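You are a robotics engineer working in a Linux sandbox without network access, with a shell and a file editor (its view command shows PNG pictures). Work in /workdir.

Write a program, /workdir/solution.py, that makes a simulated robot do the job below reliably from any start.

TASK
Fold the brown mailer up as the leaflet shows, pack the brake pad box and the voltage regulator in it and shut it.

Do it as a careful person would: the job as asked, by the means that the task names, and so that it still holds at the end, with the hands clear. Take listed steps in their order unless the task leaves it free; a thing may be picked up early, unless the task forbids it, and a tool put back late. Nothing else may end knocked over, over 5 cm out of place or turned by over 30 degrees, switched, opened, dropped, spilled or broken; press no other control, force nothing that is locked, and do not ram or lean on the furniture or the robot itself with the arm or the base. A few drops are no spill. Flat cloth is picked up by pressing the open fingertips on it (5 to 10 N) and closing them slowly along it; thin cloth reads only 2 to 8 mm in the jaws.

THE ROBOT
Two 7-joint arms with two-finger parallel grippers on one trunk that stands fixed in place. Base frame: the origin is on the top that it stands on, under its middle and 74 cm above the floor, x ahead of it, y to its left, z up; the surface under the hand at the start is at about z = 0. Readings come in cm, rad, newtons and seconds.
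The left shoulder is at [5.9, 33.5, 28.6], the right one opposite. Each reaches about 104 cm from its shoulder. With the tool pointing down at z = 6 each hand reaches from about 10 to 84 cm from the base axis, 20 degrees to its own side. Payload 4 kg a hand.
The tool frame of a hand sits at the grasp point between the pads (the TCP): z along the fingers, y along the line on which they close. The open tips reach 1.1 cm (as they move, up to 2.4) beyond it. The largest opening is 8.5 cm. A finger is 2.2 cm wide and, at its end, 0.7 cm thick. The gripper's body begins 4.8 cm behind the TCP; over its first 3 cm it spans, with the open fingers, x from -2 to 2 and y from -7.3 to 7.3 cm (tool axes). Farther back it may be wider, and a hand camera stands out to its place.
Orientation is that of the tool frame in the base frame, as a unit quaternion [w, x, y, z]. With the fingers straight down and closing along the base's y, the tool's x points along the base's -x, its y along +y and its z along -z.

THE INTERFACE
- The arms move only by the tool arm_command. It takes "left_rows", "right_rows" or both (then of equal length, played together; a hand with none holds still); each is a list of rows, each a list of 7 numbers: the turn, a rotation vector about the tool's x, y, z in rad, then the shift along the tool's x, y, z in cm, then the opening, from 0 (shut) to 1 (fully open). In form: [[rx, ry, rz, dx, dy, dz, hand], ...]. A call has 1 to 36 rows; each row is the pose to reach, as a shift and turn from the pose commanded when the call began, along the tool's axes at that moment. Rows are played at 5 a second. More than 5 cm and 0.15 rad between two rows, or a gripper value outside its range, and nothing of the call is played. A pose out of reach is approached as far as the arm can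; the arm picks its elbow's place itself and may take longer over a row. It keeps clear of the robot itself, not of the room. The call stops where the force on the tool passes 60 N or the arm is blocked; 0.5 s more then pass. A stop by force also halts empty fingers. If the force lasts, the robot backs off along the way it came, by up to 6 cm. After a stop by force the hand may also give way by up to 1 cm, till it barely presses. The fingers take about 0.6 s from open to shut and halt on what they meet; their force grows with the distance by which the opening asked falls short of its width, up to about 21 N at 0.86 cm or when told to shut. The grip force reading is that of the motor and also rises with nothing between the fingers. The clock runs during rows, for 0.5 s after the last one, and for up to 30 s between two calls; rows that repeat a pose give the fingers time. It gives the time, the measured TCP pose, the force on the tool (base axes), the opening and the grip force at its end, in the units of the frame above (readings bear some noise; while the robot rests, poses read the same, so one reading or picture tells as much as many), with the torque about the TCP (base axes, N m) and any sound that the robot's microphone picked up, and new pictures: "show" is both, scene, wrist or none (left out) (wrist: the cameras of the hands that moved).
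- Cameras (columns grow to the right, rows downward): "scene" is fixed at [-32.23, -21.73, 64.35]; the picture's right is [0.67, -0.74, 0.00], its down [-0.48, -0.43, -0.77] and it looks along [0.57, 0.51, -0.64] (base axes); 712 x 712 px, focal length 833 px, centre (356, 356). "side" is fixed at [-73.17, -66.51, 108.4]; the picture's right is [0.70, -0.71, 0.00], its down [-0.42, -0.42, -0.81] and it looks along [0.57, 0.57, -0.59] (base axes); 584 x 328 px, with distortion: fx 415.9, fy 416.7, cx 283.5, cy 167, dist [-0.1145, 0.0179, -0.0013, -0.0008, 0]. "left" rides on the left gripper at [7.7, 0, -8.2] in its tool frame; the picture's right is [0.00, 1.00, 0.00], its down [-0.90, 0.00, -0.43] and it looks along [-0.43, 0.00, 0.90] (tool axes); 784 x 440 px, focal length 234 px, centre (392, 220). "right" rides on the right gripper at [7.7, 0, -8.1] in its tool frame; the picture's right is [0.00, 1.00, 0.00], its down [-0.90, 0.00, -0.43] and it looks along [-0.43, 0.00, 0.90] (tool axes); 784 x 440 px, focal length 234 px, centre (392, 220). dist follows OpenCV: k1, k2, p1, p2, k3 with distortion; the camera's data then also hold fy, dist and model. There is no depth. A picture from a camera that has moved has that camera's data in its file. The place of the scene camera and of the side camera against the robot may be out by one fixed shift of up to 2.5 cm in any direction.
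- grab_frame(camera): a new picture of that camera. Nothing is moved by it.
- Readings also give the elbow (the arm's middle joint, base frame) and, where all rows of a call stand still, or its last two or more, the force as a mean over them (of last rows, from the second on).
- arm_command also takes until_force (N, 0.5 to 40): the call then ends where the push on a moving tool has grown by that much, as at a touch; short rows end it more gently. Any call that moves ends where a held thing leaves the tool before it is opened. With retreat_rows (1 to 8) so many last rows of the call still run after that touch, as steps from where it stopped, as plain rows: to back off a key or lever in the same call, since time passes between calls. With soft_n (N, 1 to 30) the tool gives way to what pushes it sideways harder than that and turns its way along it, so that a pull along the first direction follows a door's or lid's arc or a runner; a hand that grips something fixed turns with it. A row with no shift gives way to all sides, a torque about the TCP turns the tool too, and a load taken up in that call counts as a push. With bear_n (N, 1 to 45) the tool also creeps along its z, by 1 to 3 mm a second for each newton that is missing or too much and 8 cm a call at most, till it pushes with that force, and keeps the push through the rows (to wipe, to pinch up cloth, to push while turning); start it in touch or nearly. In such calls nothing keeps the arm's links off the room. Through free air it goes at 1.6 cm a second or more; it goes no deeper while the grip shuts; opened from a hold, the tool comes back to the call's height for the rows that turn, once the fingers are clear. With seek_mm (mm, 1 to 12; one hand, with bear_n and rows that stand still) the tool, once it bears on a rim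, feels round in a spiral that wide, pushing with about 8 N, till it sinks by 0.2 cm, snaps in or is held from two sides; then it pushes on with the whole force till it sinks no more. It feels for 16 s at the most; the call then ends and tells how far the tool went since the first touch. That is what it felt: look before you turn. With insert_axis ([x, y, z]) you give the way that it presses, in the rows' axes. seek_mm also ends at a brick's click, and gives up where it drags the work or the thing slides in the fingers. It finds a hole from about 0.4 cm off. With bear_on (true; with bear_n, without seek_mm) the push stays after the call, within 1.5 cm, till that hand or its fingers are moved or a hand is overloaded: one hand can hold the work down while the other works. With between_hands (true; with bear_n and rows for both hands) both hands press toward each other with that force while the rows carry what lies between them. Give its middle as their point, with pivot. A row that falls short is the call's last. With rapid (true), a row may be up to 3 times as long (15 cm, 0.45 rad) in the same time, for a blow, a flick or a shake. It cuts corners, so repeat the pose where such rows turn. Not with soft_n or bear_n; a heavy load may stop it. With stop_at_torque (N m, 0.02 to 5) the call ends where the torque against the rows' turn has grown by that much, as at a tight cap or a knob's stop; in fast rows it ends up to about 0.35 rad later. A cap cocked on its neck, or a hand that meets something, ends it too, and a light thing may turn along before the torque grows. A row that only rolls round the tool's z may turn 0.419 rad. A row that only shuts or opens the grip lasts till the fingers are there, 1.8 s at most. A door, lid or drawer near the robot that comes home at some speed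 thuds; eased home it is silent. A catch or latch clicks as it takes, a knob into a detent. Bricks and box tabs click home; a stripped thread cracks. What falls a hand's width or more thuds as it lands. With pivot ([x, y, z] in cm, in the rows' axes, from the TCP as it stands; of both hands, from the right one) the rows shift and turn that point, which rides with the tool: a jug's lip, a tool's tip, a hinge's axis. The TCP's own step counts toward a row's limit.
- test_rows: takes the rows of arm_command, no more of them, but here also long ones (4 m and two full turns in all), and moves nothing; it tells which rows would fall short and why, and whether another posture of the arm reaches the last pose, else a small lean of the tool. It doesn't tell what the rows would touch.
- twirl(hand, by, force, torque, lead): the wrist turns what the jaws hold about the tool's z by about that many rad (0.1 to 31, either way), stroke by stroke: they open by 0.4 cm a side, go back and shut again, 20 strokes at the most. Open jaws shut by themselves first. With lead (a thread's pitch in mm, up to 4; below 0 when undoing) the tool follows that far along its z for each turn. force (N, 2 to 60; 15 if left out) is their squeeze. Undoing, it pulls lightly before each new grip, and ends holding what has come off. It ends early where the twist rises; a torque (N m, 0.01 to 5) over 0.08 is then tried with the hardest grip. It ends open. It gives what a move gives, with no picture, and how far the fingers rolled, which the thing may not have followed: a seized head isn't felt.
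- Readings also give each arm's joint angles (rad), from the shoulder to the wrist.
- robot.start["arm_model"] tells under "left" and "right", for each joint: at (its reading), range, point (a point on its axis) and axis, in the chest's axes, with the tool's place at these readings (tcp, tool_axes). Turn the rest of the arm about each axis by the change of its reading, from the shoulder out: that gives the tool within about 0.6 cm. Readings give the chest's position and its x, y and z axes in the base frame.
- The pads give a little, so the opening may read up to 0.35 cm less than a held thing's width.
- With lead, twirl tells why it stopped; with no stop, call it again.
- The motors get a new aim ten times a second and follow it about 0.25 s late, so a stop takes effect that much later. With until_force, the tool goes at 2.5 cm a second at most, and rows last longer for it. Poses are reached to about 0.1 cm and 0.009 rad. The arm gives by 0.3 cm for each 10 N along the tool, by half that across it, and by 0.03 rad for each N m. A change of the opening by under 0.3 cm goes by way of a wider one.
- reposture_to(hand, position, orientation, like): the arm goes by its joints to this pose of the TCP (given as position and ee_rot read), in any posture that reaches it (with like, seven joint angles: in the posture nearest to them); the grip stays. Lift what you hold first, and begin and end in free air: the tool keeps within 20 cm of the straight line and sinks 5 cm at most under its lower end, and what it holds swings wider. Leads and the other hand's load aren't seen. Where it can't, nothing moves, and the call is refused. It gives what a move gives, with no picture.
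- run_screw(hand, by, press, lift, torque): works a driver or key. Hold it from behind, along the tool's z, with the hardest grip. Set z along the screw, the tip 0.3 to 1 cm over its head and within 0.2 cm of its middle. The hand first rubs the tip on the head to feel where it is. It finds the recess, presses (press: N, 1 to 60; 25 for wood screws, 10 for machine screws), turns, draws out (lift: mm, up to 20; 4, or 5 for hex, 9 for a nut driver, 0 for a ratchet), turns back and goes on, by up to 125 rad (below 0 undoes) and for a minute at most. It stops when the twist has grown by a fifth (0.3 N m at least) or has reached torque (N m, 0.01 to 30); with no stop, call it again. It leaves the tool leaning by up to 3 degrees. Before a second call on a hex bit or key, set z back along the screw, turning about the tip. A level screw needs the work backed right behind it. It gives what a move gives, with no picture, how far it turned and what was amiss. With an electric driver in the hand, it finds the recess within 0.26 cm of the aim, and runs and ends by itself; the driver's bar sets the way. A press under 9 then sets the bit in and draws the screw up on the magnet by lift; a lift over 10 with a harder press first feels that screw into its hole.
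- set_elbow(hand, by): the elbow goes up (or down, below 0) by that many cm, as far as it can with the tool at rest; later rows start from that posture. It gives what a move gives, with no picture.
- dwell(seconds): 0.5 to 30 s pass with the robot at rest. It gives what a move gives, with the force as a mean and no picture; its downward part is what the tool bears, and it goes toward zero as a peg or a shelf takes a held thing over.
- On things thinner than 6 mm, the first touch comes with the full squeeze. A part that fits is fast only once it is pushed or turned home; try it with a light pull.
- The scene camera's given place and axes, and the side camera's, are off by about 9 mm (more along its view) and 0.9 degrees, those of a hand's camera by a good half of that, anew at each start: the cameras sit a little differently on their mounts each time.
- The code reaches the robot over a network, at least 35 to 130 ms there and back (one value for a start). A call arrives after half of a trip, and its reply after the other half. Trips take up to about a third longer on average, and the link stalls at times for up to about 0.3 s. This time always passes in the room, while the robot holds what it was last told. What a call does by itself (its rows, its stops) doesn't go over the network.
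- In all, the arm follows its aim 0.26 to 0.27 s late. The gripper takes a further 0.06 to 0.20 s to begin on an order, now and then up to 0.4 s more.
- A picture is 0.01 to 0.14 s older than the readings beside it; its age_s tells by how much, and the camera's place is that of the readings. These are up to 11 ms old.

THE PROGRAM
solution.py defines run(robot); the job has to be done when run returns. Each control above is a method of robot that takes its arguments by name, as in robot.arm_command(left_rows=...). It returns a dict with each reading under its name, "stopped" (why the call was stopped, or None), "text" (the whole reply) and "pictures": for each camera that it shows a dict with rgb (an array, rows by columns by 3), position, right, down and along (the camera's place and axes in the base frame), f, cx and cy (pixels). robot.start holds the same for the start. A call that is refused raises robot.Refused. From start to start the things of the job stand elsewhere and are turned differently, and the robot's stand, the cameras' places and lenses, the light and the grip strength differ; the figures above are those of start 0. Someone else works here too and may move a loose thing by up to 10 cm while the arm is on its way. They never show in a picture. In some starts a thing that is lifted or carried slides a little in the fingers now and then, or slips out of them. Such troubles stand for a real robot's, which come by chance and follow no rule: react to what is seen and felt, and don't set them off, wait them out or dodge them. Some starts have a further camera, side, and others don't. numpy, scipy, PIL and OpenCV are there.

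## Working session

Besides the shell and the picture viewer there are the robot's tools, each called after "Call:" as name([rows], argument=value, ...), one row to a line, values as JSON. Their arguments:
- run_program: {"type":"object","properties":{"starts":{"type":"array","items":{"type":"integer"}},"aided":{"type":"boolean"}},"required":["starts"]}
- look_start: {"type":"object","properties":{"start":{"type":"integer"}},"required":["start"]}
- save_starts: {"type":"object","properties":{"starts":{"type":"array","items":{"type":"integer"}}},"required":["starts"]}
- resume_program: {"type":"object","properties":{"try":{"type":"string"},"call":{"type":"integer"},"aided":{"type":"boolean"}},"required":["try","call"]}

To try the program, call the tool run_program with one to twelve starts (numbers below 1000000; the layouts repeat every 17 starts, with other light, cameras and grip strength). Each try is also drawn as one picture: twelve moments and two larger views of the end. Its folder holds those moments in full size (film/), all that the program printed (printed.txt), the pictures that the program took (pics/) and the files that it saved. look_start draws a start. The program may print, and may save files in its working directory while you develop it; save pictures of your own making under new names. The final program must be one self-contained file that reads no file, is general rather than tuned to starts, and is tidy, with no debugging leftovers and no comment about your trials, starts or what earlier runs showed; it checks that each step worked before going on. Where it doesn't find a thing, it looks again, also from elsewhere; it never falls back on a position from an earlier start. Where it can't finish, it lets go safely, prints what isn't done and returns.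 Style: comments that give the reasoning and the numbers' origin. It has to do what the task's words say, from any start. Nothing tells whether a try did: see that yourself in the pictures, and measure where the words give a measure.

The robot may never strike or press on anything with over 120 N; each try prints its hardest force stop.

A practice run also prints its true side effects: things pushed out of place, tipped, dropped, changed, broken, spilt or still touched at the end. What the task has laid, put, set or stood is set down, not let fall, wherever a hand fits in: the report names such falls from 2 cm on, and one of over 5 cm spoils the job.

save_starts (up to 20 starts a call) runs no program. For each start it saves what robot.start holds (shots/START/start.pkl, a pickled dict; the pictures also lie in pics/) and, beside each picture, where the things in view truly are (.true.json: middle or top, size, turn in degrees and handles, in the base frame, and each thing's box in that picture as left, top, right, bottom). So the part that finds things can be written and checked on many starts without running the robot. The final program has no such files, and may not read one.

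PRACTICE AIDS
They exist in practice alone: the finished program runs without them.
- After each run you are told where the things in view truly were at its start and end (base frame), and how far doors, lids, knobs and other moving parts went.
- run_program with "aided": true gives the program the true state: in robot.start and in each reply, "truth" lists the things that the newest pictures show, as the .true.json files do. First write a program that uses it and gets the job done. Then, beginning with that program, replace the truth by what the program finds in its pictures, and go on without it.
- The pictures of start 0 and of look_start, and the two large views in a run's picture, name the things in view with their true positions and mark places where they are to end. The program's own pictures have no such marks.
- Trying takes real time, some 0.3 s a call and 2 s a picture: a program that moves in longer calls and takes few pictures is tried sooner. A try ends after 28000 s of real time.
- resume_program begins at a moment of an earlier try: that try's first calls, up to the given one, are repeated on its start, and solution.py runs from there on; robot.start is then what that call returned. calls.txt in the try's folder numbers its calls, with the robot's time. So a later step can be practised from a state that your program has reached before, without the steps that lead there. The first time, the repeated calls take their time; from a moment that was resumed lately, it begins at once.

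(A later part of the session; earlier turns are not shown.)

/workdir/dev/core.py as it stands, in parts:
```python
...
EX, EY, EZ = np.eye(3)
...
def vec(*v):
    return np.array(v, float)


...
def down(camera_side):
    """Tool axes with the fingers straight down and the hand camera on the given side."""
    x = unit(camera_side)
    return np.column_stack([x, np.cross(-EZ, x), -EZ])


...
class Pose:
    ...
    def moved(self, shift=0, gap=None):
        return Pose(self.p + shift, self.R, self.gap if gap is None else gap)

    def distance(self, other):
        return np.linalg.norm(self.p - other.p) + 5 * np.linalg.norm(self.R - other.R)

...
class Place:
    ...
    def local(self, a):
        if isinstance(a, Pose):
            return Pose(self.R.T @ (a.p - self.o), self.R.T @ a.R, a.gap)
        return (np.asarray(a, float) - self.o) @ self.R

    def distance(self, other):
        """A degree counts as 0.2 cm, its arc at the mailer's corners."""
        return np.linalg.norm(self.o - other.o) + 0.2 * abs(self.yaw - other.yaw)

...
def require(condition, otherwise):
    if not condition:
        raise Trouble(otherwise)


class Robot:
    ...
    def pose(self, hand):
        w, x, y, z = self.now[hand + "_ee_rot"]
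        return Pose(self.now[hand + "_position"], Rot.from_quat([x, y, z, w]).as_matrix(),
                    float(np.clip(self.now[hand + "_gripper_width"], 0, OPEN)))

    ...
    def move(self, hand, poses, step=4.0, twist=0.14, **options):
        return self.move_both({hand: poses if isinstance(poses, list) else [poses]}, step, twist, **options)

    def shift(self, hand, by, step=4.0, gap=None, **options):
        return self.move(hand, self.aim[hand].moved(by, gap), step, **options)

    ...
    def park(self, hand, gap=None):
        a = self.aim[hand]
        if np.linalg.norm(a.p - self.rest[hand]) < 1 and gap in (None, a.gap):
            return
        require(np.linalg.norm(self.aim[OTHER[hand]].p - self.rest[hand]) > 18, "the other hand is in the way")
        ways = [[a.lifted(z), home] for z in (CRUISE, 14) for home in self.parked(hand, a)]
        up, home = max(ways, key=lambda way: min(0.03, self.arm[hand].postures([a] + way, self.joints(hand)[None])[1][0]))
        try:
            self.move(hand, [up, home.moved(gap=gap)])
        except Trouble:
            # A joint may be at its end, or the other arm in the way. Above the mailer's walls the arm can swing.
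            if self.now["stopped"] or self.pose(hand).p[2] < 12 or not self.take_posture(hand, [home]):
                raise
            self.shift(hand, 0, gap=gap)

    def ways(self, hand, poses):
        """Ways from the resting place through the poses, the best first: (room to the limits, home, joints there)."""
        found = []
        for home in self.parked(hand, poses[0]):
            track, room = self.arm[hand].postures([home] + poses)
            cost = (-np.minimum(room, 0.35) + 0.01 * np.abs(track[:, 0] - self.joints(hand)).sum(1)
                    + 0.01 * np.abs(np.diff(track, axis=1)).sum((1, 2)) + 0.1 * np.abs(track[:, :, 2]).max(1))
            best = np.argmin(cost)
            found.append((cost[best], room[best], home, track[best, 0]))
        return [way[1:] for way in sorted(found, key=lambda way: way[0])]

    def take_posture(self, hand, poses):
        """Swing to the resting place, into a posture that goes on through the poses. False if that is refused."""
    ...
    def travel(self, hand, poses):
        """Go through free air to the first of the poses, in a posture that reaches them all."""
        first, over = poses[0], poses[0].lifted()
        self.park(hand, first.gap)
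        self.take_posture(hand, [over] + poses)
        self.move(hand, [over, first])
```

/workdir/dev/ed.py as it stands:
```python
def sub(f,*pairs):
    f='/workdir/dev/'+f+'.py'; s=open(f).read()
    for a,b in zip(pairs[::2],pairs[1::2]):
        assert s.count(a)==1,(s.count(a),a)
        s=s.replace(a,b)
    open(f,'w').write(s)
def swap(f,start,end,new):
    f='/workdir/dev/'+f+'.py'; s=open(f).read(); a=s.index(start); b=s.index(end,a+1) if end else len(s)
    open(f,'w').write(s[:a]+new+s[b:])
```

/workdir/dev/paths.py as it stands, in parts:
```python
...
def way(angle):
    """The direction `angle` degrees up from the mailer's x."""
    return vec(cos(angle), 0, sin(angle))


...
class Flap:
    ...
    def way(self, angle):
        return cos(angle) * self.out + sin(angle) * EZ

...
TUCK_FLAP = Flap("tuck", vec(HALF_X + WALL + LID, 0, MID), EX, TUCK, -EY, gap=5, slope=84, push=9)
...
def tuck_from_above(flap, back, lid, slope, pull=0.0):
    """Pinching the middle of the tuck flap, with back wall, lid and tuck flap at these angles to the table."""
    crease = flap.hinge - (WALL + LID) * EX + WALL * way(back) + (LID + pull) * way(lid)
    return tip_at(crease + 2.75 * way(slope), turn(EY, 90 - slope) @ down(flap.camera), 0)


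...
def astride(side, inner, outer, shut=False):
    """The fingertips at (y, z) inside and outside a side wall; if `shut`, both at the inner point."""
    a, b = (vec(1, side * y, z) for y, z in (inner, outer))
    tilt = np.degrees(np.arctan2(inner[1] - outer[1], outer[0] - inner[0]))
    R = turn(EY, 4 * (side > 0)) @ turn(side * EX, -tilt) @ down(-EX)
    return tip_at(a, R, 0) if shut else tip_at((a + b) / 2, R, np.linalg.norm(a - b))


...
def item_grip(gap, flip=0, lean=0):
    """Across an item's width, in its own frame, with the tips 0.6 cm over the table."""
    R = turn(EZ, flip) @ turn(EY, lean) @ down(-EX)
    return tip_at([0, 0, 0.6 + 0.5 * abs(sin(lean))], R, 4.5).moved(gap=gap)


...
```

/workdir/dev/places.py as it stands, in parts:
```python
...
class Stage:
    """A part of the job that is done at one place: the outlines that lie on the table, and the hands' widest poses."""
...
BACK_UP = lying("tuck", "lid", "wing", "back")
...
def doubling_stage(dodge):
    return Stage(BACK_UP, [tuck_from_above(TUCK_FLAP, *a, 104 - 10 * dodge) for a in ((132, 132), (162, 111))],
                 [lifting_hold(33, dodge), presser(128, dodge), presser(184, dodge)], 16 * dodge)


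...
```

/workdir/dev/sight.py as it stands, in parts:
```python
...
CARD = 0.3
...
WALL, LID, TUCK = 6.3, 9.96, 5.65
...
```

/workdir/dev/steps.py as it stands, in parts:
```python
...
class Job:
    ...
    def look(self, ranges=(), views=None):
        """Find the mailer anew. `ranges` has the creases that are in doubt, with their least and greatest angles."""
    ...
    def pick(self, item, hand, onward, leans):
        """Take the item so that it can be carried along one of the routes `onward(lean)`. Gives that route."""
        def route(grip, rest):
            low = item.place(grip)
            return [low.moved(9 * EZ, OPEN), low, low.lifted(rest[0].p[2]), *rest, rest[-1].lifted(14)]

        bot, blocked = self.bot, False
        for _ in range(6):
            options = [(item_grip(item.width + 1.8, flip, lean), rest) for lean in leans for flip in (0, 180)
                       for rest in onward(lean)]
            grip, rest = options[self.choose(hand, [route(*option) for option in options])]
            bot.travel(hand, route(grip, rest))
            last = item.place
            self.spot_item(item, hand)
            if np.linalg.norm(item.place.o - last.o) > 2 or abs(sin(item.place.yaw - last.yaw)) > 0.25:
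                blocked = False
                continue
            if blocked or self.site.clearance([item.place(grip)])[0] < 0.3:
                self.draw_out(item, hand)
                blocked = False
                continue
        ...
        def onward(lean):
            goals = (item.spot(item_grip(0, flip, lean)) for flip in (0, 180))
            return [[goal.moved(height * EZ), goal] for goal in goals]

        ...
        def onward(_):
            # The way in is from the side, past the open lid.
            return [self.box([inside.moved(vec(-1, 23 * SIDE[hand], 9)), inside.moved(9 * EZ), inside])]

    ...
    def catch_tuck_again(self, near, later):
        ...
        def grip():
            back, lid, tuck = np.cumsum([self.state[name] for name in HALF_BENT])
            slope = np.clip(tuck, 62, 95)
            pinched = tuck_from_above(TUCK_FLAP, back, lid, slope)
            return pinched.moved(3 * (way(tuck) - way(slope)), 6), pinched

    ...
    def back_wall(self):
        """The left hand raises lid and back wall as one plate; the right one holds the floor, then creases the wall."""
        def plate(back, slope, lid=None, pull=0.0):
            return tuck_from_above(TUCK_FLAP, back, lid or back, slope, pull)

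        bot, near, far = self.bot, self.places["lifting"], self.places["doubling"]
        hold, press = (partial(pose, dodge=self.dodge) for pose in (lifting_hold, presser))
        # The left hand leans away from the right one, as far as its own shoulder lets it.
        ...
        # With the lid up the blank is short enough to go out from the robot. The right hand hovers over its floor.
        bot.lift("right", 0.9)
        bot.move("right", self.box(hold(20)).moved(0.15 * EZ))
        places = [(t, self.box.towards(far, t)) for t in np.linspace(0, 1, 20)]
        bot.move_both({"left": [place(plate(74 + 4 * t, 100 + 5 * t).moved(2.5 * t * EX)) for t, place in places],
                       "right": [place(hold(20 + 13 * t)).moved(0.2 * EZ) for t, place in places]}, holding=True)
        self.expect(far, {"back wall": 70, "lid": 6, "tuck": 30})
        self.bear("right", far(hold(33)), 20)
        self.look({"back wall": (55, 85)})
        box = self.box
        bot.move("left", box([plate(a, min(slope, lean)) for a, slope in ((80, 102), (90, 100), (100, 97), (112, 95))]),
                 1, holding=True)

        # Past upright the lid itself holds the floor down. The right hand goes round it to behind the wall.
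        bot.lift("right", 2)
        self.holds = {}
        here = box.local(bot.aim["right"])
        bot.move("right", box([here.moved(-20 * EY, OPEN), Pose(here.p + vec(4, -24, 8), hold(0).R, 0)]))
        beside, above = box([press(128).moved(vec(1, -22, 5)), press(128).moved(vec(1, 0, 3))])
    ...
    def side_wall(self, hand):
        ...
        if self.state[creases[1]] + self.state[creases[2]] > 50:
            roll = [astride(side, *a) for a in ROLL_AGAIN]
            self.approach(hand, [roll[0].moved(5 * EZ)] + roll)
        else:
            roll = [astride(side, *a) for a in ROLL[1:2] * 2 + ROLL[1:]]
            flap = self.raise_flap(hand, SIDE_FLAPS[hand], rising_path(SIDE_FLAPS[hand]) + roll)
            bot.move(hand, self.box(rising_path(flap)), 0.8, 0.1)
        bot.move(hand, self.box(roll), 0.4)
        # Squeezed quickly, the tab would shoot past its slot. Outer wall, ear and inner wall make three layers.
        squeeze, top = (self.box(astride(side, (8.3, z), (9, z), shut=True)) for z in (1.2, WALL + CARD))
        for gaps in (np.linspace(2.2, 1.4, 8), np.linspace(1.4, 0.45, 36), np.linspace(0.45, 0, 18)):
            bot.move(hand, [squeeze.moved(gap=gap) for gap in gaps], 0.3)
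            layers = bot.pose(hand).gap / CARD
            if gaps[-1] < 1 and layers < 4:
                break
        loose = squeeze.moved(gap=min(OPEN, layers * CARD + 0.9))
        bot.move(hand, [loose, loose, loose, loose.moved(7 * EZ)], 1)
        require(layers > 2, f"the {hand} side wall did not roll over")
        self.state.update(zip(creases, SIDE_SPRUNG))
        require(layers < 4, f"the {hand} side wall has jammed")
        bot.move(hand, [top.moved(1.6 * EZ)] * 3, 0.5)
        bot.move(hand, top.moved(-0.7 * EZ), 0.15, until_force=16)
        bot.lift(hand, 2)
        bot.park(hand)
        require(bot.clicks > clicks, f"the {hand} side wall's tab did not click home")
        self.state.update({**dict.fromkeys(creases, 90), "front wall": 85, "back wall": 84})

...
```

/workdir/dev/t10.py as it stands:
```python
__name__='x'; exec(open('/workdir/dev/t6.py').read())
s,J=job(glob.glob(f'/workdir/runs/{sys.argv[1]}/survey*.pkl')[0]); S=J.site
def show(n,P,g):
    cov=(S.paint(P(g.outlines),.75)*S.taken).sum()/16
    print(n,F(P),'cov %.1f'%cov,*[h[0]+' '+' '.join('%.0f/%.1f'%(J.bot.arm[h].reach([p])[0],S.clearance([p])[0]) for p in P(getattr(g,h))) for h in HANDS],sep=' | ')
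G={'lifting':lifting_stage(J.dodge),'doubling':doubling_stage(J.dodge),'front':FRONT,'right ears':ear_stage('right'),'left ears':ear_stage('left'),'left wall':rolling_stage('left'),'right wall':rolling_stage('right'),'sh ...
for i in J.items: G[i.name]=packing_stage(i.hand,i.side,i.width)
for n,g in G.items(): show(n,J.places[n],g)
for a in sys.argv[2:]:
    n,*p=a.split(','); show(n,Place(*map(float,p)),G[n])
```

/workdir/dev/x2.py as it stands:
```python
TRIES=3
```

```bash
cd /workdir/dev; mkdir -p bak57 && cp core.py sight.py paths.py places.py steps.py dbg.py bak57/; ./L | grep -v 'PRINT' | cut -c1-190 | awk '/^==/{n=0} {n++; if(n<8)print}'
```

```text
== 057_start19
 steps 0 23 41 81 182 | worst looks [(1.45, '197'), (3.04, '147'), (5.41, '160')] [(0.53, '160'), (0.76, '229'), (0.81, '147')]
 51 set_down:1266 L [38.5 71.2 5.7] err[-1.29 0.24 1.73] rot0.40 w4.41 left hand out of reach, approached as far as the arm can: row 23 (row 23: joint 7 at its end (1 is at the shoulder); sh
 209 travel:353 R [22.5 27.7 24.4] err[0.58 -1.13 14.03] w0.00 right hand out of reach, approached as far as the arm can: row 7 (row 7: the arm would meet the other arm; short by 1.4 cm and 
 250 travel:353 R [23.1 26.6 24.3] err[0.35 -0.95 13.9 ] w0.03 right hand out of reach, approached as far as the arm can: row 7 (row 7: the arm would meet the other arm; short by 1.2 cm and 
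 276 travel:353 R [23.2 26.6 24.4] err[0.42 -0.96 14.02] w0.00 right hand out of reach, approached as far as the arm can: row 7 (row 7: the arm would meet the other arm; short by 1.1 cm and 
== 057_start2
 steps 0 24 43 57 151 | worst looks [(1.48, '167'), (3.03, '116'), (5.54, '129')] [(0.45, '129'), (0.55, '209'), (0.58, '199')]
 179 travel:353 R [22.7 27.2 24.5] err[0.85 -1.09 14.12] w0.01 right hand out of reach, approached as far as the arm can: row 7 (row 7: the arm would meet the other arm; short by 1.3 cm and 
 220 travel:353 R [23 26.4 24.2] err[0.39 -0.92 13.8 ] w0.00 right hand out of reach, approached as far as the arm can: row 7 (row 7: the arm would meet the other arm; short by 1.0 cm and 0.
 246 travel:353 R [22.9 26.6 24 ] err[0.29 -0.69 13.66] w0.02 right hand out of reach, approached as far as the arm can: row 7 (row 7: the arm would meet the other arm; short by 0.9 cm and 0
== 057_start20
 steps 0 24 34 48 115 150 185 196 218 230 256 292 367 386 | worst looks [(0.27, '402'), (0.28, '300'), (0.28, '53')] [(0.59, '93'), (0.8, '273'), (0.81, '224')]
== 057_start22
 steps 0 24 34 48 123 157 192 203 225 237 265 303 339 358 | worst looks [(0.19, '211'), (0.25, '101'), (0.26, '231')] [(0.52, '101'), (0.7, '198'), (0.7, '281')]
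== 057_start23
 steps 0 24 34 48 129 163 198 210 233 245 273 310 346 388 | worst looks [(0.24, '318'), (0.26, '422'), (0.28, '129')] [(0.58, '107'), (0.71, '95'), (0.74, '204')]
== 057_start26
 steps 0 24 34 48 128 180 191 203 226 238 263 301 337 383 | worst looks [(0.3, '244'), (1.02, '128'), (1.09, '134')] [(0.67, '106'), (0.72, '280'), (0.73, '232')]
 395 travel:353 L [33.1 40.2 26.2] err[0.21 3.23 14.36] rot0.88 w0.00 left hand out of reach, approached as far as the arm can: row 16 (row 16: joint 6, 7 at its end (1 is at the shoulder); 
== 057_start27
 steps 0 24 34 48 137 172 207 218 254 266 292 330 389 408 | worst looks [(0.23, '260'), (0.23, '137'), (0.26, '249')] [(0.62, '115'), (0.77, '260'), (0.79, '171')]
 366 travel:353 L [30 36.1 19.9] w8.50 | box 24.6 18.9 0 maile [50.2 17.7 13.3] -83.0
== 057_start29
 steps 0 24 34 48 128 163 198 209 232 243 270 307 343 362 | worst looks [(0.18, '238'), (0.18, '94'), (0.29, '106')] [(0.6, '106'), (0.81, '287'), (0.82, '193')]
== 057_start30
 steps 0 24 34 48 115 148 183 195 217 229 257 295 357 376 | worst looks [(0.3, '81'), (0.35, '93'), (0.36, '62')] [(0.52, '93'), (0.73, '223'), (0.79, '189')]
== 057_start31
 steps 0 24 34 61 130 164 199 211 234 245 271 308 344 363 | worst looks [(0.36, '96'), (0.39, '75'), (0.49, '108')] [(0.61, '108'), (0.7, '396'), (0.73, '205')]
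== 057_start32
 steps 0 24 34 50 131 165 200 212 234 245 272 309 345 364 | worst looks [(0.23, '137'), (0.25, '195'), (0.35, '109')] [(0.68, '109'), (0.79, '289'), (0.8, '97')]
 217 travel:353 R [29.8 9.9 9.4] w8.47 | maile [49.1 16.8 13.3] -92.0
== 057_start33
 steps 0 24 34 48 148 183 193 205 242 253 280 | worst looks [(0.26, '199'), (0.47, '126'), (0.78, '148')] [(0.49, '126'), (0.74, '113'), (0.75, '248')]
 110 travel:353 L [38.3 17.8 9 ] F[-2 0 2] w5.98 | maile [50.3 21.8 13.3] -85.0
```

```bash
cd /workdir/dev && ./L s33 98:148 | cut -c1-170 | grep -v 'lift:\|bear:'; ./L s33 205:242 | grep -v 'w[0-9.]*$' | cut -c1-150 | head -12; ./L s33 300:345 | cut -c1-170
```

```text
== 057_start33
 98 park:319 L [34 48.2 32.1] err[-0.04 0.22 0.07] w8.48 | box 10.5 17.7 0 tilt 1
 99 LOOK q[0.91] 10.5 17.6 1 B=-1 L=2 T=35 ERR 0.01 -0.14 -0.01 T-5
 101 travel:353 R [9 17.8 9.9] err[-0.17 0.25 0.17] w8.50 | box 10.5 17.7 1 tilt 1
 104 LOOK q[0.88] 10.6 17.6 1 ERR 0.06 -0.14 0.04
 110 travel:353 L [38.3 17.8 9 ] F[-2 0 2] w5.98 | maile [50.3 21.8 13.3] -85.0
 113 LOOK q[0.74] 10.6 17.6 1 B=2 L=-1 T=40 ERR 0.10 -0.20 0.24
 115 catch_tuck_again:1510 L [35.3 17.8 4.2] w5.98
 116 pinch:1379 L [34.1 17.8 4.9] err[-0.3 -0.04 -0.07] w0.29 | box 10.5 17.9 0 T=58
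 117 back_wall:1531 L [19.6 17.8 20.9] err[0.24 0.16 0.02] F[-2 3 -7] w0.29 | box 10.7 18.0 1 tilt 3 F=3 B=67 L=6 T=24
 120 back_wall:1536 R [9.1 17.6 2.1] err[-0.07 -0.02 0.25] F[-0 -1 4] w8.50 | box 9.5 17.9 1 tilt 6 F=6
 121 back_wall:1538 L [38.3 17.6 21 ] err[0.26 0.12 -0 ] F[-1 -0 -4] w0.34 R [26.8 17.7 2.4] err[0.06 0.17 0.41] F[0 -0 8] w8.50 | box 27.5 17.9 -0 tilt 9 F=9 B=52 T=38
 126 LOOK q[0.49, 0.05] 27.7 17.5 -1 B=61 ERR 0.10 -0.47 -1.03 B+6
 127 back_wall:1544 L [26.7 17.7 20.4] err[0.41 0.15 0.04] F[4 5 -7] w0.34 | box 27.6 18.0 -0 tilt 2 F=2 B=105 T=-16
 129 back_wall:1551 R [30.4 -6.4 10.7] w0.00 | box 25.3 17.8 -1
 133 back_wall:1554 L [21 17.7 17.5] err[0.26 0.01 0.28] F[-1 -1 4] w0.30 | box 25.6 17.8 -1 L=37 T=-33
 134 back_wall:1555 R [31.7 15.5 7.4] F[2 0 2] w0.00 | box 25.7 17.8 -1 B=104 L=34
 135 back_wall:1557 L [20.8 17.6 17.8] err[-0.11 -0.01 0.37] F[-12 3 13] w0.30 R [31.2 15.5 7.1] err[0.54 0.05 0.34] F[7 0 6] w0.00 | B=109 L=25 T=-30
 136 back_wall:1557 L [20.7 17.5 17.5] err[0.02 -0.14 0.5 ] F[-9 0 15] w0.30 R [29.8 15.4 5.5] err[0.47 -0.05 0.03] F[5 -1 2] w0.00 | box 26.4 17.6 -1 B=137 L=-16 T=-18 l
 137 back_wall:1557 L [21.2 17.5 17.3] err[-0.02 -0.13 0.52] F[-11 3 18] w0.30 R [29.3 15.5 4.9] err[0.66 -0.05 0.81] F[7 -4 14] w0.00 | B=145 L=-31 T=-11 lBe=-16 rBe=-16
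 138 back_wall:1557 L [22 17.5 17.1] err[0.05 -0.13 0.57] F[-8 4 20] w0.30 R [29 15.5 4.4] err[0.62 -0.05 1.44] F[5 -7 25] w0.00 | box 26.5 17.7 -1 B=152 L=-45 T=-3 lBe=-
 139 back_wall:1557 L [22.1 17.5 16.9] err[0.04 -0.15 0.53] F[-5 2 13] w0.30 R [28.9 15.5 4.1] err[0.53 -0.06 1.5 ] F[2 -8 28] w0.00 | B=155 L=-50 lBe=-47 rBe=-47
 140 back_wall:1558 L [23.3 17.6 18.9] err[0.27 0.01 0.11] F[0 0 3] w0.30 R [31.6 15.4 7.3] w0.00 | box 26.7 17.8 -1 B=129 L=-19 T=-6 lBe=-23 rBe=-23
 141 back_wall:1560 R [31.5 -6.6 11.9] w0.00
 142 back_wall:1561 L [39.1 17.3 20.5] err[0.35 0.01 -0.11] w0.30 | box 29.1 17.6 -1 tilt 1 B=87 T=4
 143 let_go:1384 L [39.8 17.4 23.5] w3.49 | box 29.0 17.7 -1
 148 LOOK q[0.93] 29.0 17.6 -1 B=81 ERR -0.02 -0.13 -4.66 B-6
STEP 148 fold up the front wall 430.7 916
== 057_start33
 205 park:319 R [33.1 -9.9 32 ] w2.95 | L=-23
STEP 205 fold in the left front ear 594.7 1277
 206 lift:299 L [31.2 25.1 1.9] err[-0.1 0.07 -1.35] w8.50 | box 29.1 17.7 -1
 213 LOOK q[0.89] 29.1 17.7 -0 ERR 0.02 0.00 0.18 rFe-11 rBe-12
 215 pinch:1379 R [24 15.4 5.9] w0.26 | box 29.2 17.7 -1
 216 slide_to:1416 R [24.4 13.7 5.9] w0.26 | box 29.3 16.5 5 B=79
 221 LOOK q[0.9] 29.4 16.4 5 ERR 0.05 -0.06 0.28 rFe-11 rBe-12
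 227 LOOK q[0.9] 29.4 16.4 5 ERR 0.13 -0.10 0.23 rFe-11 rBe-13
 230 bear:1354 R [31.6 9.1 1.3] err[0.02 0.04 -0.43] F[-4 -7 26] w8.50 | box 29.4 16.5 5
 236 LOOK q[0.87] 29.5 16.6 5 ERR 0.13 0.05 0.02 rFe-12 rBe-13
 238 double_over:1589 L [26.2 28.8 3 ] w0.00 | box 29.4 16.6 5 F=92 lFe=70
== 057_start33
 300 catch_edge:1436 R [33.7 -6.8 2.4] err[-0.03 -0.02 0.5 ] w0.01 touch
 301 catch_edge:1439 R [33.7 -6.5 2.4] err[0.13 -1.84 0.08] w0.01 touch
 302 catch_edge:1442 R [33.6 -6.3 2.4] F[0 -2 3] w0.01
 303 catch_edge:1442 R [33.6 -6 2.4] F[0 -3 3] w0.01
 304 catch_edge:1442 R [33.6 -5.9 2.4] err[-0.01 -0.36 0.09] F[1 -8 5] w0.01 | box 29.5 16.8 5
 305 lift_edge:1453 R [34.4 -5.9 2.9] err[-0.04 -0.3 -0.15] F[-0 -6 1] w0.01 | rT=4 rI=3
 306 lift_edge:1459 R [34.6 -6.4 2.6] w0.01 | rO=6
 307 raise_flap:1475 R [34.7 -6 2.5] F[-0 -2 3] w0.01
 308 side_wall:1618 R [31.4 5.6 12.5] w0.01 | rO=84
 309 side_wall:1618 R [31 9.4 11.3] F[-1 -2 2] w0.01 | rO=91 rT=33 rI=13
 310 side_wall:1619 R [31.1 9 3.9] err[-0.04 0.05 0.22] F[2 -1 2] w2.24 | rFe=93 rBe=92 rT=84 rI=82
 311 side_wall:1623 R [31 8.6 3.5] F[0 3 2] w1.36 STOP in row 8 (right hand): the held thing left the tool; the commanded pose is now the | rFe=90 rBe=90 rT=70 rI=107
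 312 side_wall:1623 R [31.1 8.7 3.6] w1.36
 313 side_wall:1623 R [31.2 8.5 3.6] F[0 -4 1] w0.92 | box 29.5 16.9 5 rI=110
 314 side_wall:1628 R [31.1 8.6 10.6] w1.83
 315 side_wall:1632 R [31.1 8.6 10.6] w0.00
 316 side_wall:1633 R [31.2 8.7 9.1] err[0.04 0.08 0.83] F[-2 -3 15] w0.00
 317 lift:299 R [31 8.7 10.4] w0.00
PRINT Trying to roll over the right side wall: the right side wall's tab did not click home
 319 let_go:1384 L [29.5 23.3 8.4] err[0.08 0.07 -1.23] w0.01 | rBe=88
 320 park:319 L [33.7 48 31.9] err[-0.33 0 -0.08] w0.01 | rO=52 rT=45 rI=65
 333 LOOK q[0.87] 29.5 16.9 5 rO=51 rT=50 rI=60 ERR 0.01 -0.00 0.22 lT+9 lI-10 rT+5 rI-5
 339 LOOK q[0.83] 29.5 17.0 5 ERR 0.05 0.07 0.12 lT+10 lI-10
 341 bear:1352 L [29 22 3.2] w0.00
 342 bear:1354 L [29 22 2.8] err[0.01 -0.14 -0.39] F[-3 -1 32] w0.00
```

```bash
cd /workdir/dev && for s in 33 22 20 29 31; do ./L s$s 255:420 | grep 'side_wall:16\(19\|23\|28\|33\)\|==' | sed 's/STOP in row \([0-9]*\).*|/STOP\1 |/; s/side_wall:16//; s/heard: //' | cut -c1-140; done
```

```text
== 057_start33
 273 19 L [29.9 24.9 3.8] F[2 -1 4] w2.20 | lFe=92 lBe=91 lT=82 lI=84
 274 23 L [29.9 25.1 3.7] F[-1 -3 3] w1.60 | lFe=89 lBe=89 lT=73 lI=100
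 275 23 L [29.9 25.4 3.6] err[0 0.31 0.06] F[-0 2 3] w0.93 | lI=108
 276 28 L [29.9 25.1 10.6] w1.83
 278 33 L [29.9 25.2 9.1] err[-0.04 0.08 0.85] F[-1 1 3] w0.01 touch click | lT=80 lI=100
 310 19 R [31.1 9 3.9] err[-0.04 0.05 0.22] F[2 -1 2] w2.24 | rFe=93 rBe=92 rT=84 rI=82
 311 23 R [31 8.6 3.5] F[0 3 2] w1.36 STOP8 | rFe=90 rBe=90 rT=70 rI=107
 312 23 R [31.1 8.7 3.6] w1.36
 313 23 R [31.2 8.5 3.6] F[0 -4 1] w0.92 | box 29.5 16.9 5 rI=110
 314 28 R [31.1 8.6 10.6] w1.83
 316 33 R [31.2 8.7 9.1] err[0.04 0.08 0.83] F[-2 -3 15] w0.00
 350 19 R [31.3 9.4 5.5] w4.01 | rBe=90 rO=87 rT=57 rI=78
 351 19 R [31.4 9 3.8] F[0 -1 2] w2.11 | rT=70 rI=98
 352 23 R [31.4 8.8 3.7] w1.46 | rO=90 rI=105
 353 23 R [31.4 8.6 3.6] err[0.02 -0.22 0.06] F[0 -4 1] w0.93 | rI=110
 354 28 R [31.3 8.8 10.6] w1.84
 356 33 R [31.4 9.1 9.1] err[0.01 0.28 0.77] F[-1 2 13] w0.00 | rBe=96 rO=54 rT=49 rI=69
 390 19 R [31.4 9.7 5.6] err[0.09 0.18 0.05] F[-0 -3 2] w3.93 | rFe=95 rO=90 rT=52 rI=81
 391 19 R [31.5 9.2 3.8] err[0.16 0.04 0.12] F[1 -6 5] w2.14 | rT=68 rI=98
 392 23 R [31.5 8.9 3.5] F[0 -3 1] w1.38 | rFe=90 rI=106
 393 23 R [31.5 8.8 3.5] F[0 -5 1] w1.13 STOP16 | box 29.6 17.1 5 rI=109
 394 23 R [31.4 8.7 3.7] F[0 -8 3] w0.91
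 395 28 R [31.3 9.3 10.7] err[-0.13 0.45 0.1 ] w1.84 | rT=46 rI=66
 397 33 R [31.4 9 9.1] err[0.03 0.12 0.81] w0.02 touch | rBe=97 rT=49 rI=70
== 057_start22
 258 19 L [29.4 25.3 3.7] err[0.01 -0.31 0.08] F[-2 -5 8] w2.64 | lFe=89 lBe=90 lT=98 lI=63
 259 23 L [29.4 25.6 3.8] err[0.05 -0.24 0.25] F[-3 -7 10] w1.88 | box 28.3 17.6 -0 lT=78 lI=92
 260 23 L [29.4 26.1 3.7] err[0.04 0.19 0.13] F[-0 1 8] w0.94 | lT=72 lI=108
 261 28 L [29.4 26 10.5] w1.85 | lT=75 lI=104
 263 33 L [29.4 25.8 9 ] err[0.07 -0.09 0.7 ] F[0 1 3] w0.00 touch click | lT=94 lI=85
 296 19 R [29.1 9.8 3.9] err[-0.12 0.29 0.29] F[1 5 4] w2.51 | rFe=89 rBe=90 rT=96 rI=66
 297 23 R [29.1 9.5 4 ] err[-0.11 0.26 0.44] F[-0 6 6] w1.86 | rT=78 rI=92
 298 23 R [29.1 9.1 3.9] err[-0.1 -0.11 0.3 ] F[-1 1 7] w0.92 | rT=74 rI=106
 299 28 R [29.1 9.1 10.6] w1.88
 301 33 R [29.1 9.2 9 ] err[-0.15 0.02 0.69] F[-2 -1 12] w0.00 click | rT=87 rI=92
== 057_start20
 285 19 R [29.1 10.1 3.9] err[-0.02 0.28 0.24] F[-1 3 5] w2.43 | rFe=89 rBe=90 rT=94 rI=68
 286 23 R [29.1 9.8 4 ] err[-0.05 0.27 0.36] F[-1 4 8] w1.80 | box 28.4 17.9 -1 rT=78 rI=92
 287 23 R [29.1 9.4 3.9] err[-0.01 -0.11 0.3 ] F[-1 -1 9] w0.93 | rT=72 rI=108
 288 28 R [29.2 9.6 10.5] w1.85 | rI=106
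 290 33 R [29.2 9.7 9 ] err[0.06 0.13 0.66] F[-2 -3 14] w0.00 click | rT=90 rI=90
== 057_start29
 263 19 L [29.7 25.4 3.8] err[0.02 -0.22 0.12] F[-2 -4 8] w2.61 | lFe=89 lBe=89 lT=98 lI=64
 264 23 L [29.8 25.8 3.8] err[0.06 -0.06 0.19] F[-1 -3 10] w1.56 | box 28.4 17.6 -1 F=88 lT=72 lI=101
 265 23 L [29.8 26.1 3.6] err[0.08 0.23 -0.03] F[0 2 5] w0.93 | lT=78
 266 28 L [29.7 25.9 10.5] w1.85
 268 33 L [29.7 25.8 9 ] err[0.01 -0.13 0.7 ] w0.00 touch click | lT=94 lI=85
 300 19 R [29.3 9.8 3.9] err[-0.06 0.21 0.29] F[-2 4 5] w2.49 | rFe=89 rBe=90 rT=96 rI=66
 301 23 R [29.3 9.4 4 ] err[-0.04 0.13 0.45] F[-1 4 7] w1.69 | rT=75 rI=96
 302 23 R [29.3 9.2 3.7] err[0 -0.17 0.15] F[-1 -1 7] w0.92 | rT=79 rI=102
 303 28 R [29.3 9.3 10.6] w1.85
 305 33 R [29.3 9.4 9 ] err[-0.03 0.08 0.67] F[-2 -2 12] w0.00 click | rT=89 rI=90
== 057_start31
 264 19 L [29.7 25.5 3.7] F[-2 0 7] w2.65 | box 28.4 17.7 -1 lFe=90 lBe=90 lT=98 lI=63
 265 23 L [29.8 25.9 3.8] err[0.06 0.13 0.19] F[-2 -1 11] w1.65 | lT=73 lI=99
 266 23 L [29.8 26.2 3.7] err[0.07 0.43 0.11] F[1 6 7] w0.95 | lT=71 lI=110
 267 28 L [29.5 25.8 10.5] err[-0.19 -0.04 -0.1 ] w1.87 | box 28.4 17.7 -0 lT=78 lI=101
 269 33 L [29.6 25.7 9 ] err[-0.05 -0.13 0.67] F[-1 1 2] w0.00 touch click | box 28.4 17.7 -1 lT=95 lI=85
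 301 19 R [29.4 9.9 3.8] err[0.06 0.11 0.15] F[0 2 5] w2.52 | rFe=89 rBe=90 rT=95 rI=67
 302 23 R [29.4 9.6 3.9] err[0.06 0.06 0.32] F[0 3 6] w1.75 | rT=76 rI=94
 303 23 R [29.4 9.3 3.7] err[0.06 -0.28 0.09] F[-0 -2 6] w0.92 | rI=106
 304 28 R [29.5 9.6 10.5] err[0.19 0.02 -0.13] w1.83
 306 33 R [29.4 9.7 8.9] err[0.02 0.18 0.61] F[-2 -2 12] w0.00 click | rT=92 rI=87
```

```bash
cd /workdir/dev && for s in 23 26 27 30 32; do ./L s$s 255:420 | grep 'side_wall:1619\|==' | sed 's/side_wall:16//' | cut -c1-120; done; ./L s33 72:85 | cut -c1-170; ./L s26 98:165 | grep -v 'lift:\|bear:\|catch_edge' | cut -c1-200
```

```text
== 057_start23
 266 19 L [29.6 25.4 3.8] err[0.01 -0.3 0.18] F[-2 -8 12] w2.62 | lFe=89 lBe=90 lT=98 lI=63
 303 19 R [29.2 9.7 3.9] err[0.03 0.32 0.29] F[-0 4 5] w2.43 | box 28.4 17.6 -1 rFe=89 rBe=90 rT=94 rI=68
== 057_start26
 256 19 L [30.2 26 3.8] F[-1 -3 5] w2.54 | lFe=89 lBe=89 lT=95 lI=67
 294 19 R [29.4 10.3 4 ] err[0.03 0.2 0.3 ] F[0 4 5] w2.47 | rFe=89 rBe=90 rT=95 rI=67
== 057_start27
 285 19 L [30.3 26.5 3.8] err[0.01 -0.17 0.13] F[-2 -5 7] w2.53 | lFe=89 lBe=90 lT=95 lI=68
 323 19 R [31.2 10.9 3.8] err[0.05 0.25 0.2 ] F[0 2 4] w2.53 | rFe=89 rBe=90 rT=95 rI=67
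== 057_start30
 288 19 R [29.4 10 4 ] err[-0.05 0.18 0.31] F[-1 2 6] w2.47 | rFe=90 rBe=90 rT=94 rI=68
== 057_start32
 265 19 L [29.4 25.5 3.8] err[-0.02 -0.16 0.14] F[-0 -1 8] w2.67 | lFe=92 lBe=91 lT=98 lI=62
 302 19 R [29.2 10 4 ] err[0.02 0.11 0.32] F[-0 1 6] w2.52 | rFe=89 rBe=90 rT=97 rI=65
== 057_start33
 72 raise_flap:1473 L [31.1 21.5 4.8] err[0.46 0.16 0.12] F[9 5 2] w5.12 | T=37
 73 catch_tuck:1485 L [28.5 20.8 5.9] err[0.29 0.03 0.08] F[6 2 2] w5.05 | T=75
 74 catch_tuck:1487 L [30.7 21.3 5.1] F[3 1 -0] w0.29 | T=70
 75 lift:299 R [21.6 19 2.2] err[-0.13 -0.09 -1.5 ] w8.50 | box 7.9 15.8 14 T=68
 76 catch_tuck:1490 R [9.6 17.5 4 ] err[-0.03 0.02 0.23] w8.50
 77 catch_tuck:1491 L [34.1 17.5 5 ] w0.39 | box 10.7 17.7 0 T=66
 80 LOOK q[0.86] 10.7 17.5 0 ERR 0.03 -0.23 0.25
 81 bear:1352 R [9.5 17.4 2.3] err[0.12 -0.05 0.19] w8.50
 82 bear:1354 R [9.4 17.4 1.6] err[0.11 -0.04 -0.42] F[-0 -7 21] w8.50
 83 back_wall:1531 L [33.5 17.6 11.8] err[13.99 0.13 -9.02] rot0.58 F[3 1 0] w0.31 STOP in row 15 (left hand): the held thing left the tool; the commanded pose is now the
PRINT Trying to fold up the back wall: stopped in row 15 (left hand): the held thing left the tool; the commanded pose is now the measured one
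 84 let_go:1384 L [36.1 17.6 18.2] w1.80 | B=1 T=40
 85 park:319 L [33.8 48 32.1] err[-0.25 0.05 0.11] w1.80 | box 10.7 17.8 0 L=-0
== 057_start26
 100 back_wall:1536 R [9.3 17.4 2 ] w8.50 | box 8.8 17.5 0 tilt 4 L=7
 101 back_wall:1538 L [37.9 17.4 20.8] err[-0.09 -0.13 -0.19] F[-4 0 0] w0.32 R [26.8 17.6 2.4] err[0.15 0.1 0.39] F[2 0 7] w8.50 | box 25.1 17.8 -1 tilt 6 F=6 B=47 L=5 T=45
 106 LOOK q[0.67, 0.67] 25.6 17.7 -0 B=57 ERR 0.20 -0.20 0.06
 107 back_wall:1544 L [24.4 17.6 20.6] err[0.23 -0.12 0.2 ] F[2 7 5] w0.31 | box 25.4 17.9 -0 B=83 L=45 T=-31
 109 back_wall:1551 R [30.5 -6.5 10.4] w0.00 | box 24.9 17.7 -0 B=80 L=47
 110 park:319 R [33.5 -9.9 32 ] err[0.47 0.11 -0.02] w0.00 | box 24.8 17.8 -0
 112 travel:353 R [29.7 -6.2 12.1] w0.00 | box 24.6 17.8 -0 L=50
 113 back_wall:1554 L [18.6 17.5 17.2] err[-0.03 -0.23 -0.01] F[-1 0 3] w0.31 | box 24.4 17.8 -1 B=95 L=58 T=-47
 114 back_wall:1555 R [29.6 15.9 8.8] err[0.14 0.2 1.46] F[0 -5 24] w0.00 | B=97 T=-49
 115 back_wall:1557 L [18.3 17.6 17.4] err[-0.53 -0.16 0.01] rot0.03 F[-10 -3 4] w0.35 R [29.1 15.9 8.7] err[0.59 0.2 1.95] F[4 -6 33] w0.00 | B=102 L=49
 116 back_wall:1557 L [18.1 17.7 16.9] err[-0.47 -0.06 -0.09] F[-8 -0 4] w0.37 R [28 16 6.6] err[0.69 0.29 1.13] F[6 -1 18] w0.00 | box 26.6 17.8 -1 B=142 L=-3 T=-38 lBe=-8 rBe=-8
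 117 back_wall:1557 L [18.6 17.7 16.8] err[-0.55 -0.05 0.04] rot0.03 F[-10 -2 7] w0.43 R [27.7 16 5.9] err[1.11 0.34 1.8 ] F[11 -4 29] w0.00 | B=149 L=-15 lBe=-25 rBe=-25
 118 back_wall:1557 L [19.3 17.7 16.6] err[-0.56 -0.07 0.03] rot0.03 F[-11 0 9] w0.65 R [27.6 16.1 4.8] err[1.3 0.39 1.85] F[12 -1 28] w0.00 | B=158 L=-28 T=-40 lBe=-50 rBe=-50
 119 back_wall:1557 L [19.4 17.7 16.5] err[-0.5 -0.08 0.11] F[-10 1 10] w0.55 R [27.5 16.1 4.2] err[1.2 0.4 1.59] F[10 0 24] w0.00 | B=163 L=-38 T=-32 lBe=-75 rBe=-75
 120 back_wall:1558 L [20.8 17.7 18.8] w0.30 R [29.7 15.7 7.4] w0.00 | box 27.6 17.9 -0 B=134 L=-7 T=-23 lBe=-36 rBe=-36
 121 back_wall:1560 R [29.8 -6.3 12 ] w0.00 | box 27.7 17.9 -0
 122 back_wall:1561 L [36.7 17.4 20.7] err[0.04 -0.2 0.12] F[-1 -2 7] w0.33 | box 31.1 17.8 -1 B=129 L=-54 T=-2
 123 let_go:1384 L [37.4 17.4 23.5] err[-0.11 -0.17 0.03] w3.51 | L=-19 T=-5
 124 park:319 L [33.9 48 31.8] w3.49 | box 30.9 18.0 1 B=86
 128 LOOK q[0.86] 31.1 17.9 1 B=86 ERR 0.21 -0.06 -6.11
STEP 128 fold up the front wall 347.3 796
 134 LOOK q[0.81] 31.1 17.8 1 ERR 0.25 -0.17 -6.54
 138 drag:1372 R [29.6 10 1.2] err[0.47 0.16 -0.26] F[4 0 10] w8.50 | box 28.5 18.1 -2 B=83
 144 LOOK q[0.8] 28.5 18.1 -2 ERR 0.20 0.06 0.10
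 150 LOOK q[0.77] 28.3 18.0 -1 ERR 0.03 -0.02 0.30
 159 LOOK q[0.85] 28.4 17.9 -1 ERR 0.06 -0.07 0.44
```

```bash
cd /workdir/dev && grep -h SURVEY ../runs/057_start{32,33,27}/log.txt | cut -c1-260; python3 t10.py 057_start32 | head -7; python3 mock.py 057_start32 | grep stand | cut -c1-150; ./L s32 50:217 | grep ' R .* F\[' | grep -v 'lift\|bear\|catch_edge\|raise_flap' | cut -c1-140; for d in ../runs/057_start{20,22,23,27,29,30,31,32,2}; do grep -A3 'back_wall:1538' $d/log.txt | grep -o 'L \[[^]]*\]\|LOOK q[^E]*' | tr '\n' ' '; echo; done
```

```text
  SURVEY 0.97 (10.0 15.7 8) [-0.18, -0.12, -0.06] stands (39.2 16.0 -2) places (11.0 17.5 0) (28.3 17.5 0) (24.5 19.0 0) 0 (23.6 -4.9 343)>(34.3 -21.5 0)r (20.5 40.9 278)>(34.3 -11.5 0)r
  SURVEY 0.98 (8.2 15.6 14) [-0.01, -0.22, -0.11] stands (39.3 20.4 4) places (11.0 17.5 0) (28.3 17.5 0) (29.3 16.5 5) (24.5 19.0 0) 0 (27.2 -1.5 193)>(35.3 -22.5 0)r (21.6 36.5 323)>(35.3 -12.5 0)r
  SURVEY 0.9 (11.8 16.3 17) [0.13, -0.03, 0.33] stands (40.3 17.6 8) places (11.0 17.5 0) (28.3 17.5 0) (29.3 18.5 5) (24.5 19.0 0) 0 (29.9 -2.8 265)>(35.3 -20.5 0)r (24.6 41.8 49)>(35.3 -10.5 0)r
lifting | (11 18 0) | cov 0.0 | l 18/2.5 5/8.7 | r 20/1.9
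doubling | (28 18 0) | cov 0.0 | l 1/9.0 1/10.0 | r 20/4.9 11/1.2 13/1.5
front | (28 18 0) | cov 0.0 | l 2/8.0 | r 20/6.3 18/16.2
right ears | (28 18 0) | cov 0.0 | l 2/8.0 1/8.8 | r 9/1.1 10/0.1 7/2.4 20/5.7 20/6.3 18/6.4 18/16.2
left ears | (28 18 0) | cov 0.0 | l 18/2.9 17/1.1 15/3.0 7/1.9 4/0.9 7/3.4 1/8.8 | r 20/8.5 18/16.2
left wall | (28 18 0) | cov 0.0 | l 2/7.3 20/4.9 12/7.1 9/10.3 4/6.2 2/7.4 3/8.6 1/8.8 | r 20/8.5 18/16.2
right wall | (28 18 0) | cov 0.0 | l 2/8.0 1/8.8 | r 12/6.6 12/-0.0 1/6.0 4/9.7 7/10.7 14/10.9 20/9.4 18/16.2
120 back_wall:513 | right stand 0.39 camera[32. 16.  7.]
126 back_wall:516 | right stand 0.26 camera[32. 16.  7.]
213 double_over:547<ear:560 | right stand -0.55 block[38.  4.  3.]; right table 1.11 link[38.  4.  3.]
 59 drag:1372 R [20.5 17.7 1.8] err[0.42 0.12 -0.08] F[5 0 13] w8.50 | box 7.0 15.9 8
 103 back_wall:1536 R [9.2 17.6 2 ] F[0 -1 3] w8.50 | box 8.7 17.8 1 tilt 4
 104 back_wall:1538 L [38 17.5 21 ] F[-1 1 -4] w0.34 R [26.8 17.7 2.5] err[0.1 0.17 0.42] F[1 -0 6] w8.50 | box 26.7 17.9 -1 tilt 8 F=7 B=52
 119 back_wall:1557 L [19.5 17.6 17 ] F[-5 -2 4] w0.27 R [29 15.5 6.1] err[0.61 0.03 0.62] F[8 -1 9] w0.00 | B=140 L=-11 T=-26 lBe=-6 rBe=-6
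 120 back_wall:1557 L [19.9 17.6 16.9] err[-0.34 -0.06 0.13] F[-11 3 14] w0.31 R [28.6 15.5 5.4] err[0.84 0 1.28] F[9 -4 20] w0.00 | B=147 L
 121 back_wall:1557 L [20.7 17.6 16.8] err[-0.32 -0.07 0.28] F[-11 3 17] w0.30 R [28.2 15.6 4.6] err[0.71 0.05 1.62] F[6 -8 28] w0.00 | B=15
 122 back_wall:1557 L [20.9 17.6 16.5] err[-0.2 -0.05 0.09] F[-6 -0 5] w0.30 R [28 15.6 4.2] err[0.58 0.06 1.59] F[6 -7 26] w0.00 | B=161 L=
 158 front_wall:1577 R [22 15.6 7.2] err[-0.22 0.04 0.1 ] F[-3 0 1] w0.00 | F=107
 159 front_wall:1579 R [25 15.5 3.8] err[-0.47 0.06 1.79] F[-8 -10 36] w0.00 | F=161 lFe=-78 rFe=-78
 198 double_over:1590 R [23.3 10.9 5.2] F[3 0 -0] w0.76 | rFe=172
 209 double_over:1590 R [33.4 9.7 3.6] err[0.26 -0.07 0.04] F[4 -3 0] w0.74 | B=88 L=-33 rBe=172
L [37.9 17.6 21 ] LOOK q[0.59, 0.13] 26.7 17.7 -2 B=60  
L [37.9 17.5 20.8] LOOK q[0.52, 0.49] 26.6 17.5 -1 B=59  
L [37.9 17.4 21 ] LOOK q[0.58, 0.57] 26.8 17.5 -1 B=59  
L [37.9 17.5 20.8] LOOK q[0.6, 0.62] 26.8 17.6 -1 B=60  
L [37.8 17.6 20.9] LOOK q[0.6, 0.57] 26.7 17.5 -0 B=59  
L [37.9 17.5 21 ] LOOK q[0.52, 0.52] 26.9 17.4 -0 B=62  
L [37.9 17.5 20.8] LOOK q[0.61, 0.6] 26.6 17.4 -1 B=59  
L [38 17.5 21 ] LOOK q[0.68, 0.67] 26.8 17.5 -1 B=60  
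L [40.9 33.6 20.9] LOOK q[0.45, 0.44] 30.1 34.0 -1 B=59  
```

```bash
cd /workdir/dev && cat > /tmp/e.py <<'E'
from ed import *
swap('steps','        # Squeezed quickly, the tab','        loose = squeeze.moved','''        squeeze, top = (self.box(astride(side, (8.3, z), (9, z), shut=True)) for z in (1.2, WALL + CARD))
        bot.move(hand, [squeeze.moved(gap=gap) for gap in np.linspace(2.2, 1.4, 8)], 0.3)
        # The fingers shut in jerks, which can shoot the tab past its slot, so the arm eases it over the slot.
        bot.shift(hand, self.box.R @ vec(0, 0.7 * side, -0.1), 0.02)
        bot.shift(hand, self.box.R @ vec(0, -0.7 * side, 0), 0.1)
        for gaps in (np.linspace(1.4, 0.45, 24), np.linspace(0.45, 0, 18)):
            bot.move(hand, [squeeze.moved(gap=gap) for gap in gaps], 0.3)
            # Outer wall, ear and inner wall make three layers.
            layers = bot.pose(hand).gap / CARD
            if layers < 4:
                break
''')
sub('steps','''        bot.move(hand, top.moved(-0.7 * EZ), 0.15, until_force=16)
''','''        bot.move(hand, top.moved(-0.7 * EZ), 0.15, until_force=8)
        bot.move(hand, [bot.aim[hand]] * 8, bear_n=20)
''',
'''        def plate(back, slope, lid=None, pull=0.0):
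            return tuck_from_above(TUCK_FLAP, back, lid or back, slope, pull)

        bot, near, far = self.bot, self.places["lifting"], self.places["doubling"]
''','''        def plate(back, slope, lid=None, pull=0.0):
            return tuck_from_above(TUCK_FLAP, back, lid or back, slope, pull + slid)

        bot, near, far, slid = self.bot, self.places["lifting"], self.places["doubling"], 0
''',
'''        self.look({"back wall": (55, 85)})
        box = self.box
''','''        self.look({"back wall": (45, 85)})
        box = self.box
        # The crease's spring leaves the blank 1.6 cm behind. Any more tells that the flap has slid in the fingers.
        slid = 0.65 * np.clip(-far.local(box.o)[0] - 1.6, 0, 2)
''',
"slope = np.clip(tuck, 62, 95)","slope = np.clip(tuck, 70, 95)","way(slope)), 6), pinched","way(slope)), 5.4), pinched",
'''            options = [(item_grip(item.width + 1.8, flip, lean), rest) for lean in leans for flip in (0, 180)
                       for rest in onward(lean)]
''','''            options = [(item_grip(item.width + 1.8, flip, lean), rest) for lean in leans for flip in (0, 180)
                       for rest in onward(lean)]
            # A half turn is left out, as the wrist might take it either way round.
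            options = [(grip, rest) for grip, rest in options if item.place(grip).R[:, 1] @ rest[0].R[:, 1] > -0.85]
''')
swap('core','''        except Trouble:
            # A joint may be''','    def ways(','''        except Trouble:
            # The other arm may be in the way upward, or a joint at its end. Above the mailer's walls the straight
            # way will do, or else a swing of the whole arm.
            if self.now["stopped"] or self.pose(hand).p[2] < 9:
                raise
            try:
                self.move(hand, home)
            except Trouble:
                require(self.pose(hand).p[2] > 14 and self.take_posture(hand, [home]), f"the {hand} arm is stuck")
            self.shift(hand, 0, gap=gap)

''')
sub('core','''        self.move(hand, [over, first])
''','''        try:
            self.move(hand, [over, first])
        except Trouble:
            # Just short of its goal the hand may meet the other arm, which leaves more room lower down.
            if self.now["stopped"] or self.pose(hand).distance(over) > 6:
                raise
            self.move(hand, [self.aim[hand].moved((first.p - over.p) / 2), first])
''')
sub('places','''    return Stage(BACK_UP, [tuck_from_above(TUCK_FLAP, *a, 104''','''    """While no hand holds its floor, the blank creeps up to 3.5 cm toward the robot."""
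    return Stage(BACK_UP + [outline - 3.5 * EX for outline in BACK_UP],
                 [tuck_from_above(TUCK_FLAP, *a, 104''')
E
PYTHONPATH=. python3 /tmp/e.py; python3 t10.py 057_start19 doubling,32,35,10 doubling,32,36,15 doubling,31,40,10 doubling,31,42,0| grep 'lifting\|doubling';  ./L s2 120:151 | grep -o '^ [0-9]* [a-z_]*\|| box.*' | tr '\n' ' '; ./B from=057_start33:280 upto=pack x2.py
```

```text
lifting | (20 38 55) | cov 0.1 | l 20/6.2 4/8.6 | r 14/1.6
doubling | (32 34 5) | cov 0.8 | l 3/6.9 3/8.2 | r 20/7.7 2/0.1 4/0.4
doubling | (32 35 10) | cov 1.2 | l 2/6.6 3/7.9 | r 20/8.0 0/0.2 2/0.4
doubling | (32 36 15) | cov 1.3 | l 3/6.8 3/8.1 | r 20/8.5 -3/0.1 -0/0.3
doubling | (31 40 10) | cov 0.0 | l 2/6.5 3/7.8 | r 17/6.6 -3/1.2 -2/1.4
doubling | (31 42 0) | cov 0.4 | l 3/6.8 3/7.9 | r 14/3.0 -2/1.6 -0/1.9
 120 lift  121 lift | box 20.4 40.2 55 tilt 1 B=68  122 lift | box 19.5 38.8 55 tilt 3 F=2 B=59 T=30  123 back_wall | box 19.5 38.9 55 tilt 4  124 back_wall | box 30.0 33.9 -0 tilt 6 F=6 B=55 L=5 T=38  125 bear  126 bear | box 30.2 34.0 -0 tilt 3 F=3 B=60 T=35  129   130 back_wall | box 30.1 34.2 0 F=0 B=108 T=-18  131 lift | box 29.8 34.3 -0  132 back_wall | box 29.8 34.3 -1 brake [31.4 3.9 0.9] 178.0  133 park | box 29.7 34.3 -0  135 travel | box 29.7 34.3 -1  136 back_wall | box 30.0 34.3 -1 T=-38  137 back_wall  138 back_wall | box 30.0 34.4 -1 L=1  139 back_wall | box 29.9 34.3 -0 B=139 L=-10 T=-35 lBe=-4 rBe=-4  140 back_wall  141 back_wall  142 back_wall  143 back_wall | box 29.8 34.2 -1 B=131 L=-16 lBe=-22 rBe=-22  144 back_wall  145 back_wall | box 30.6 34.1 0 B=85 T=6  146 let_go | box 30.6 34.2 -1  148 park | box 30.6 34.2 0  151  
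```

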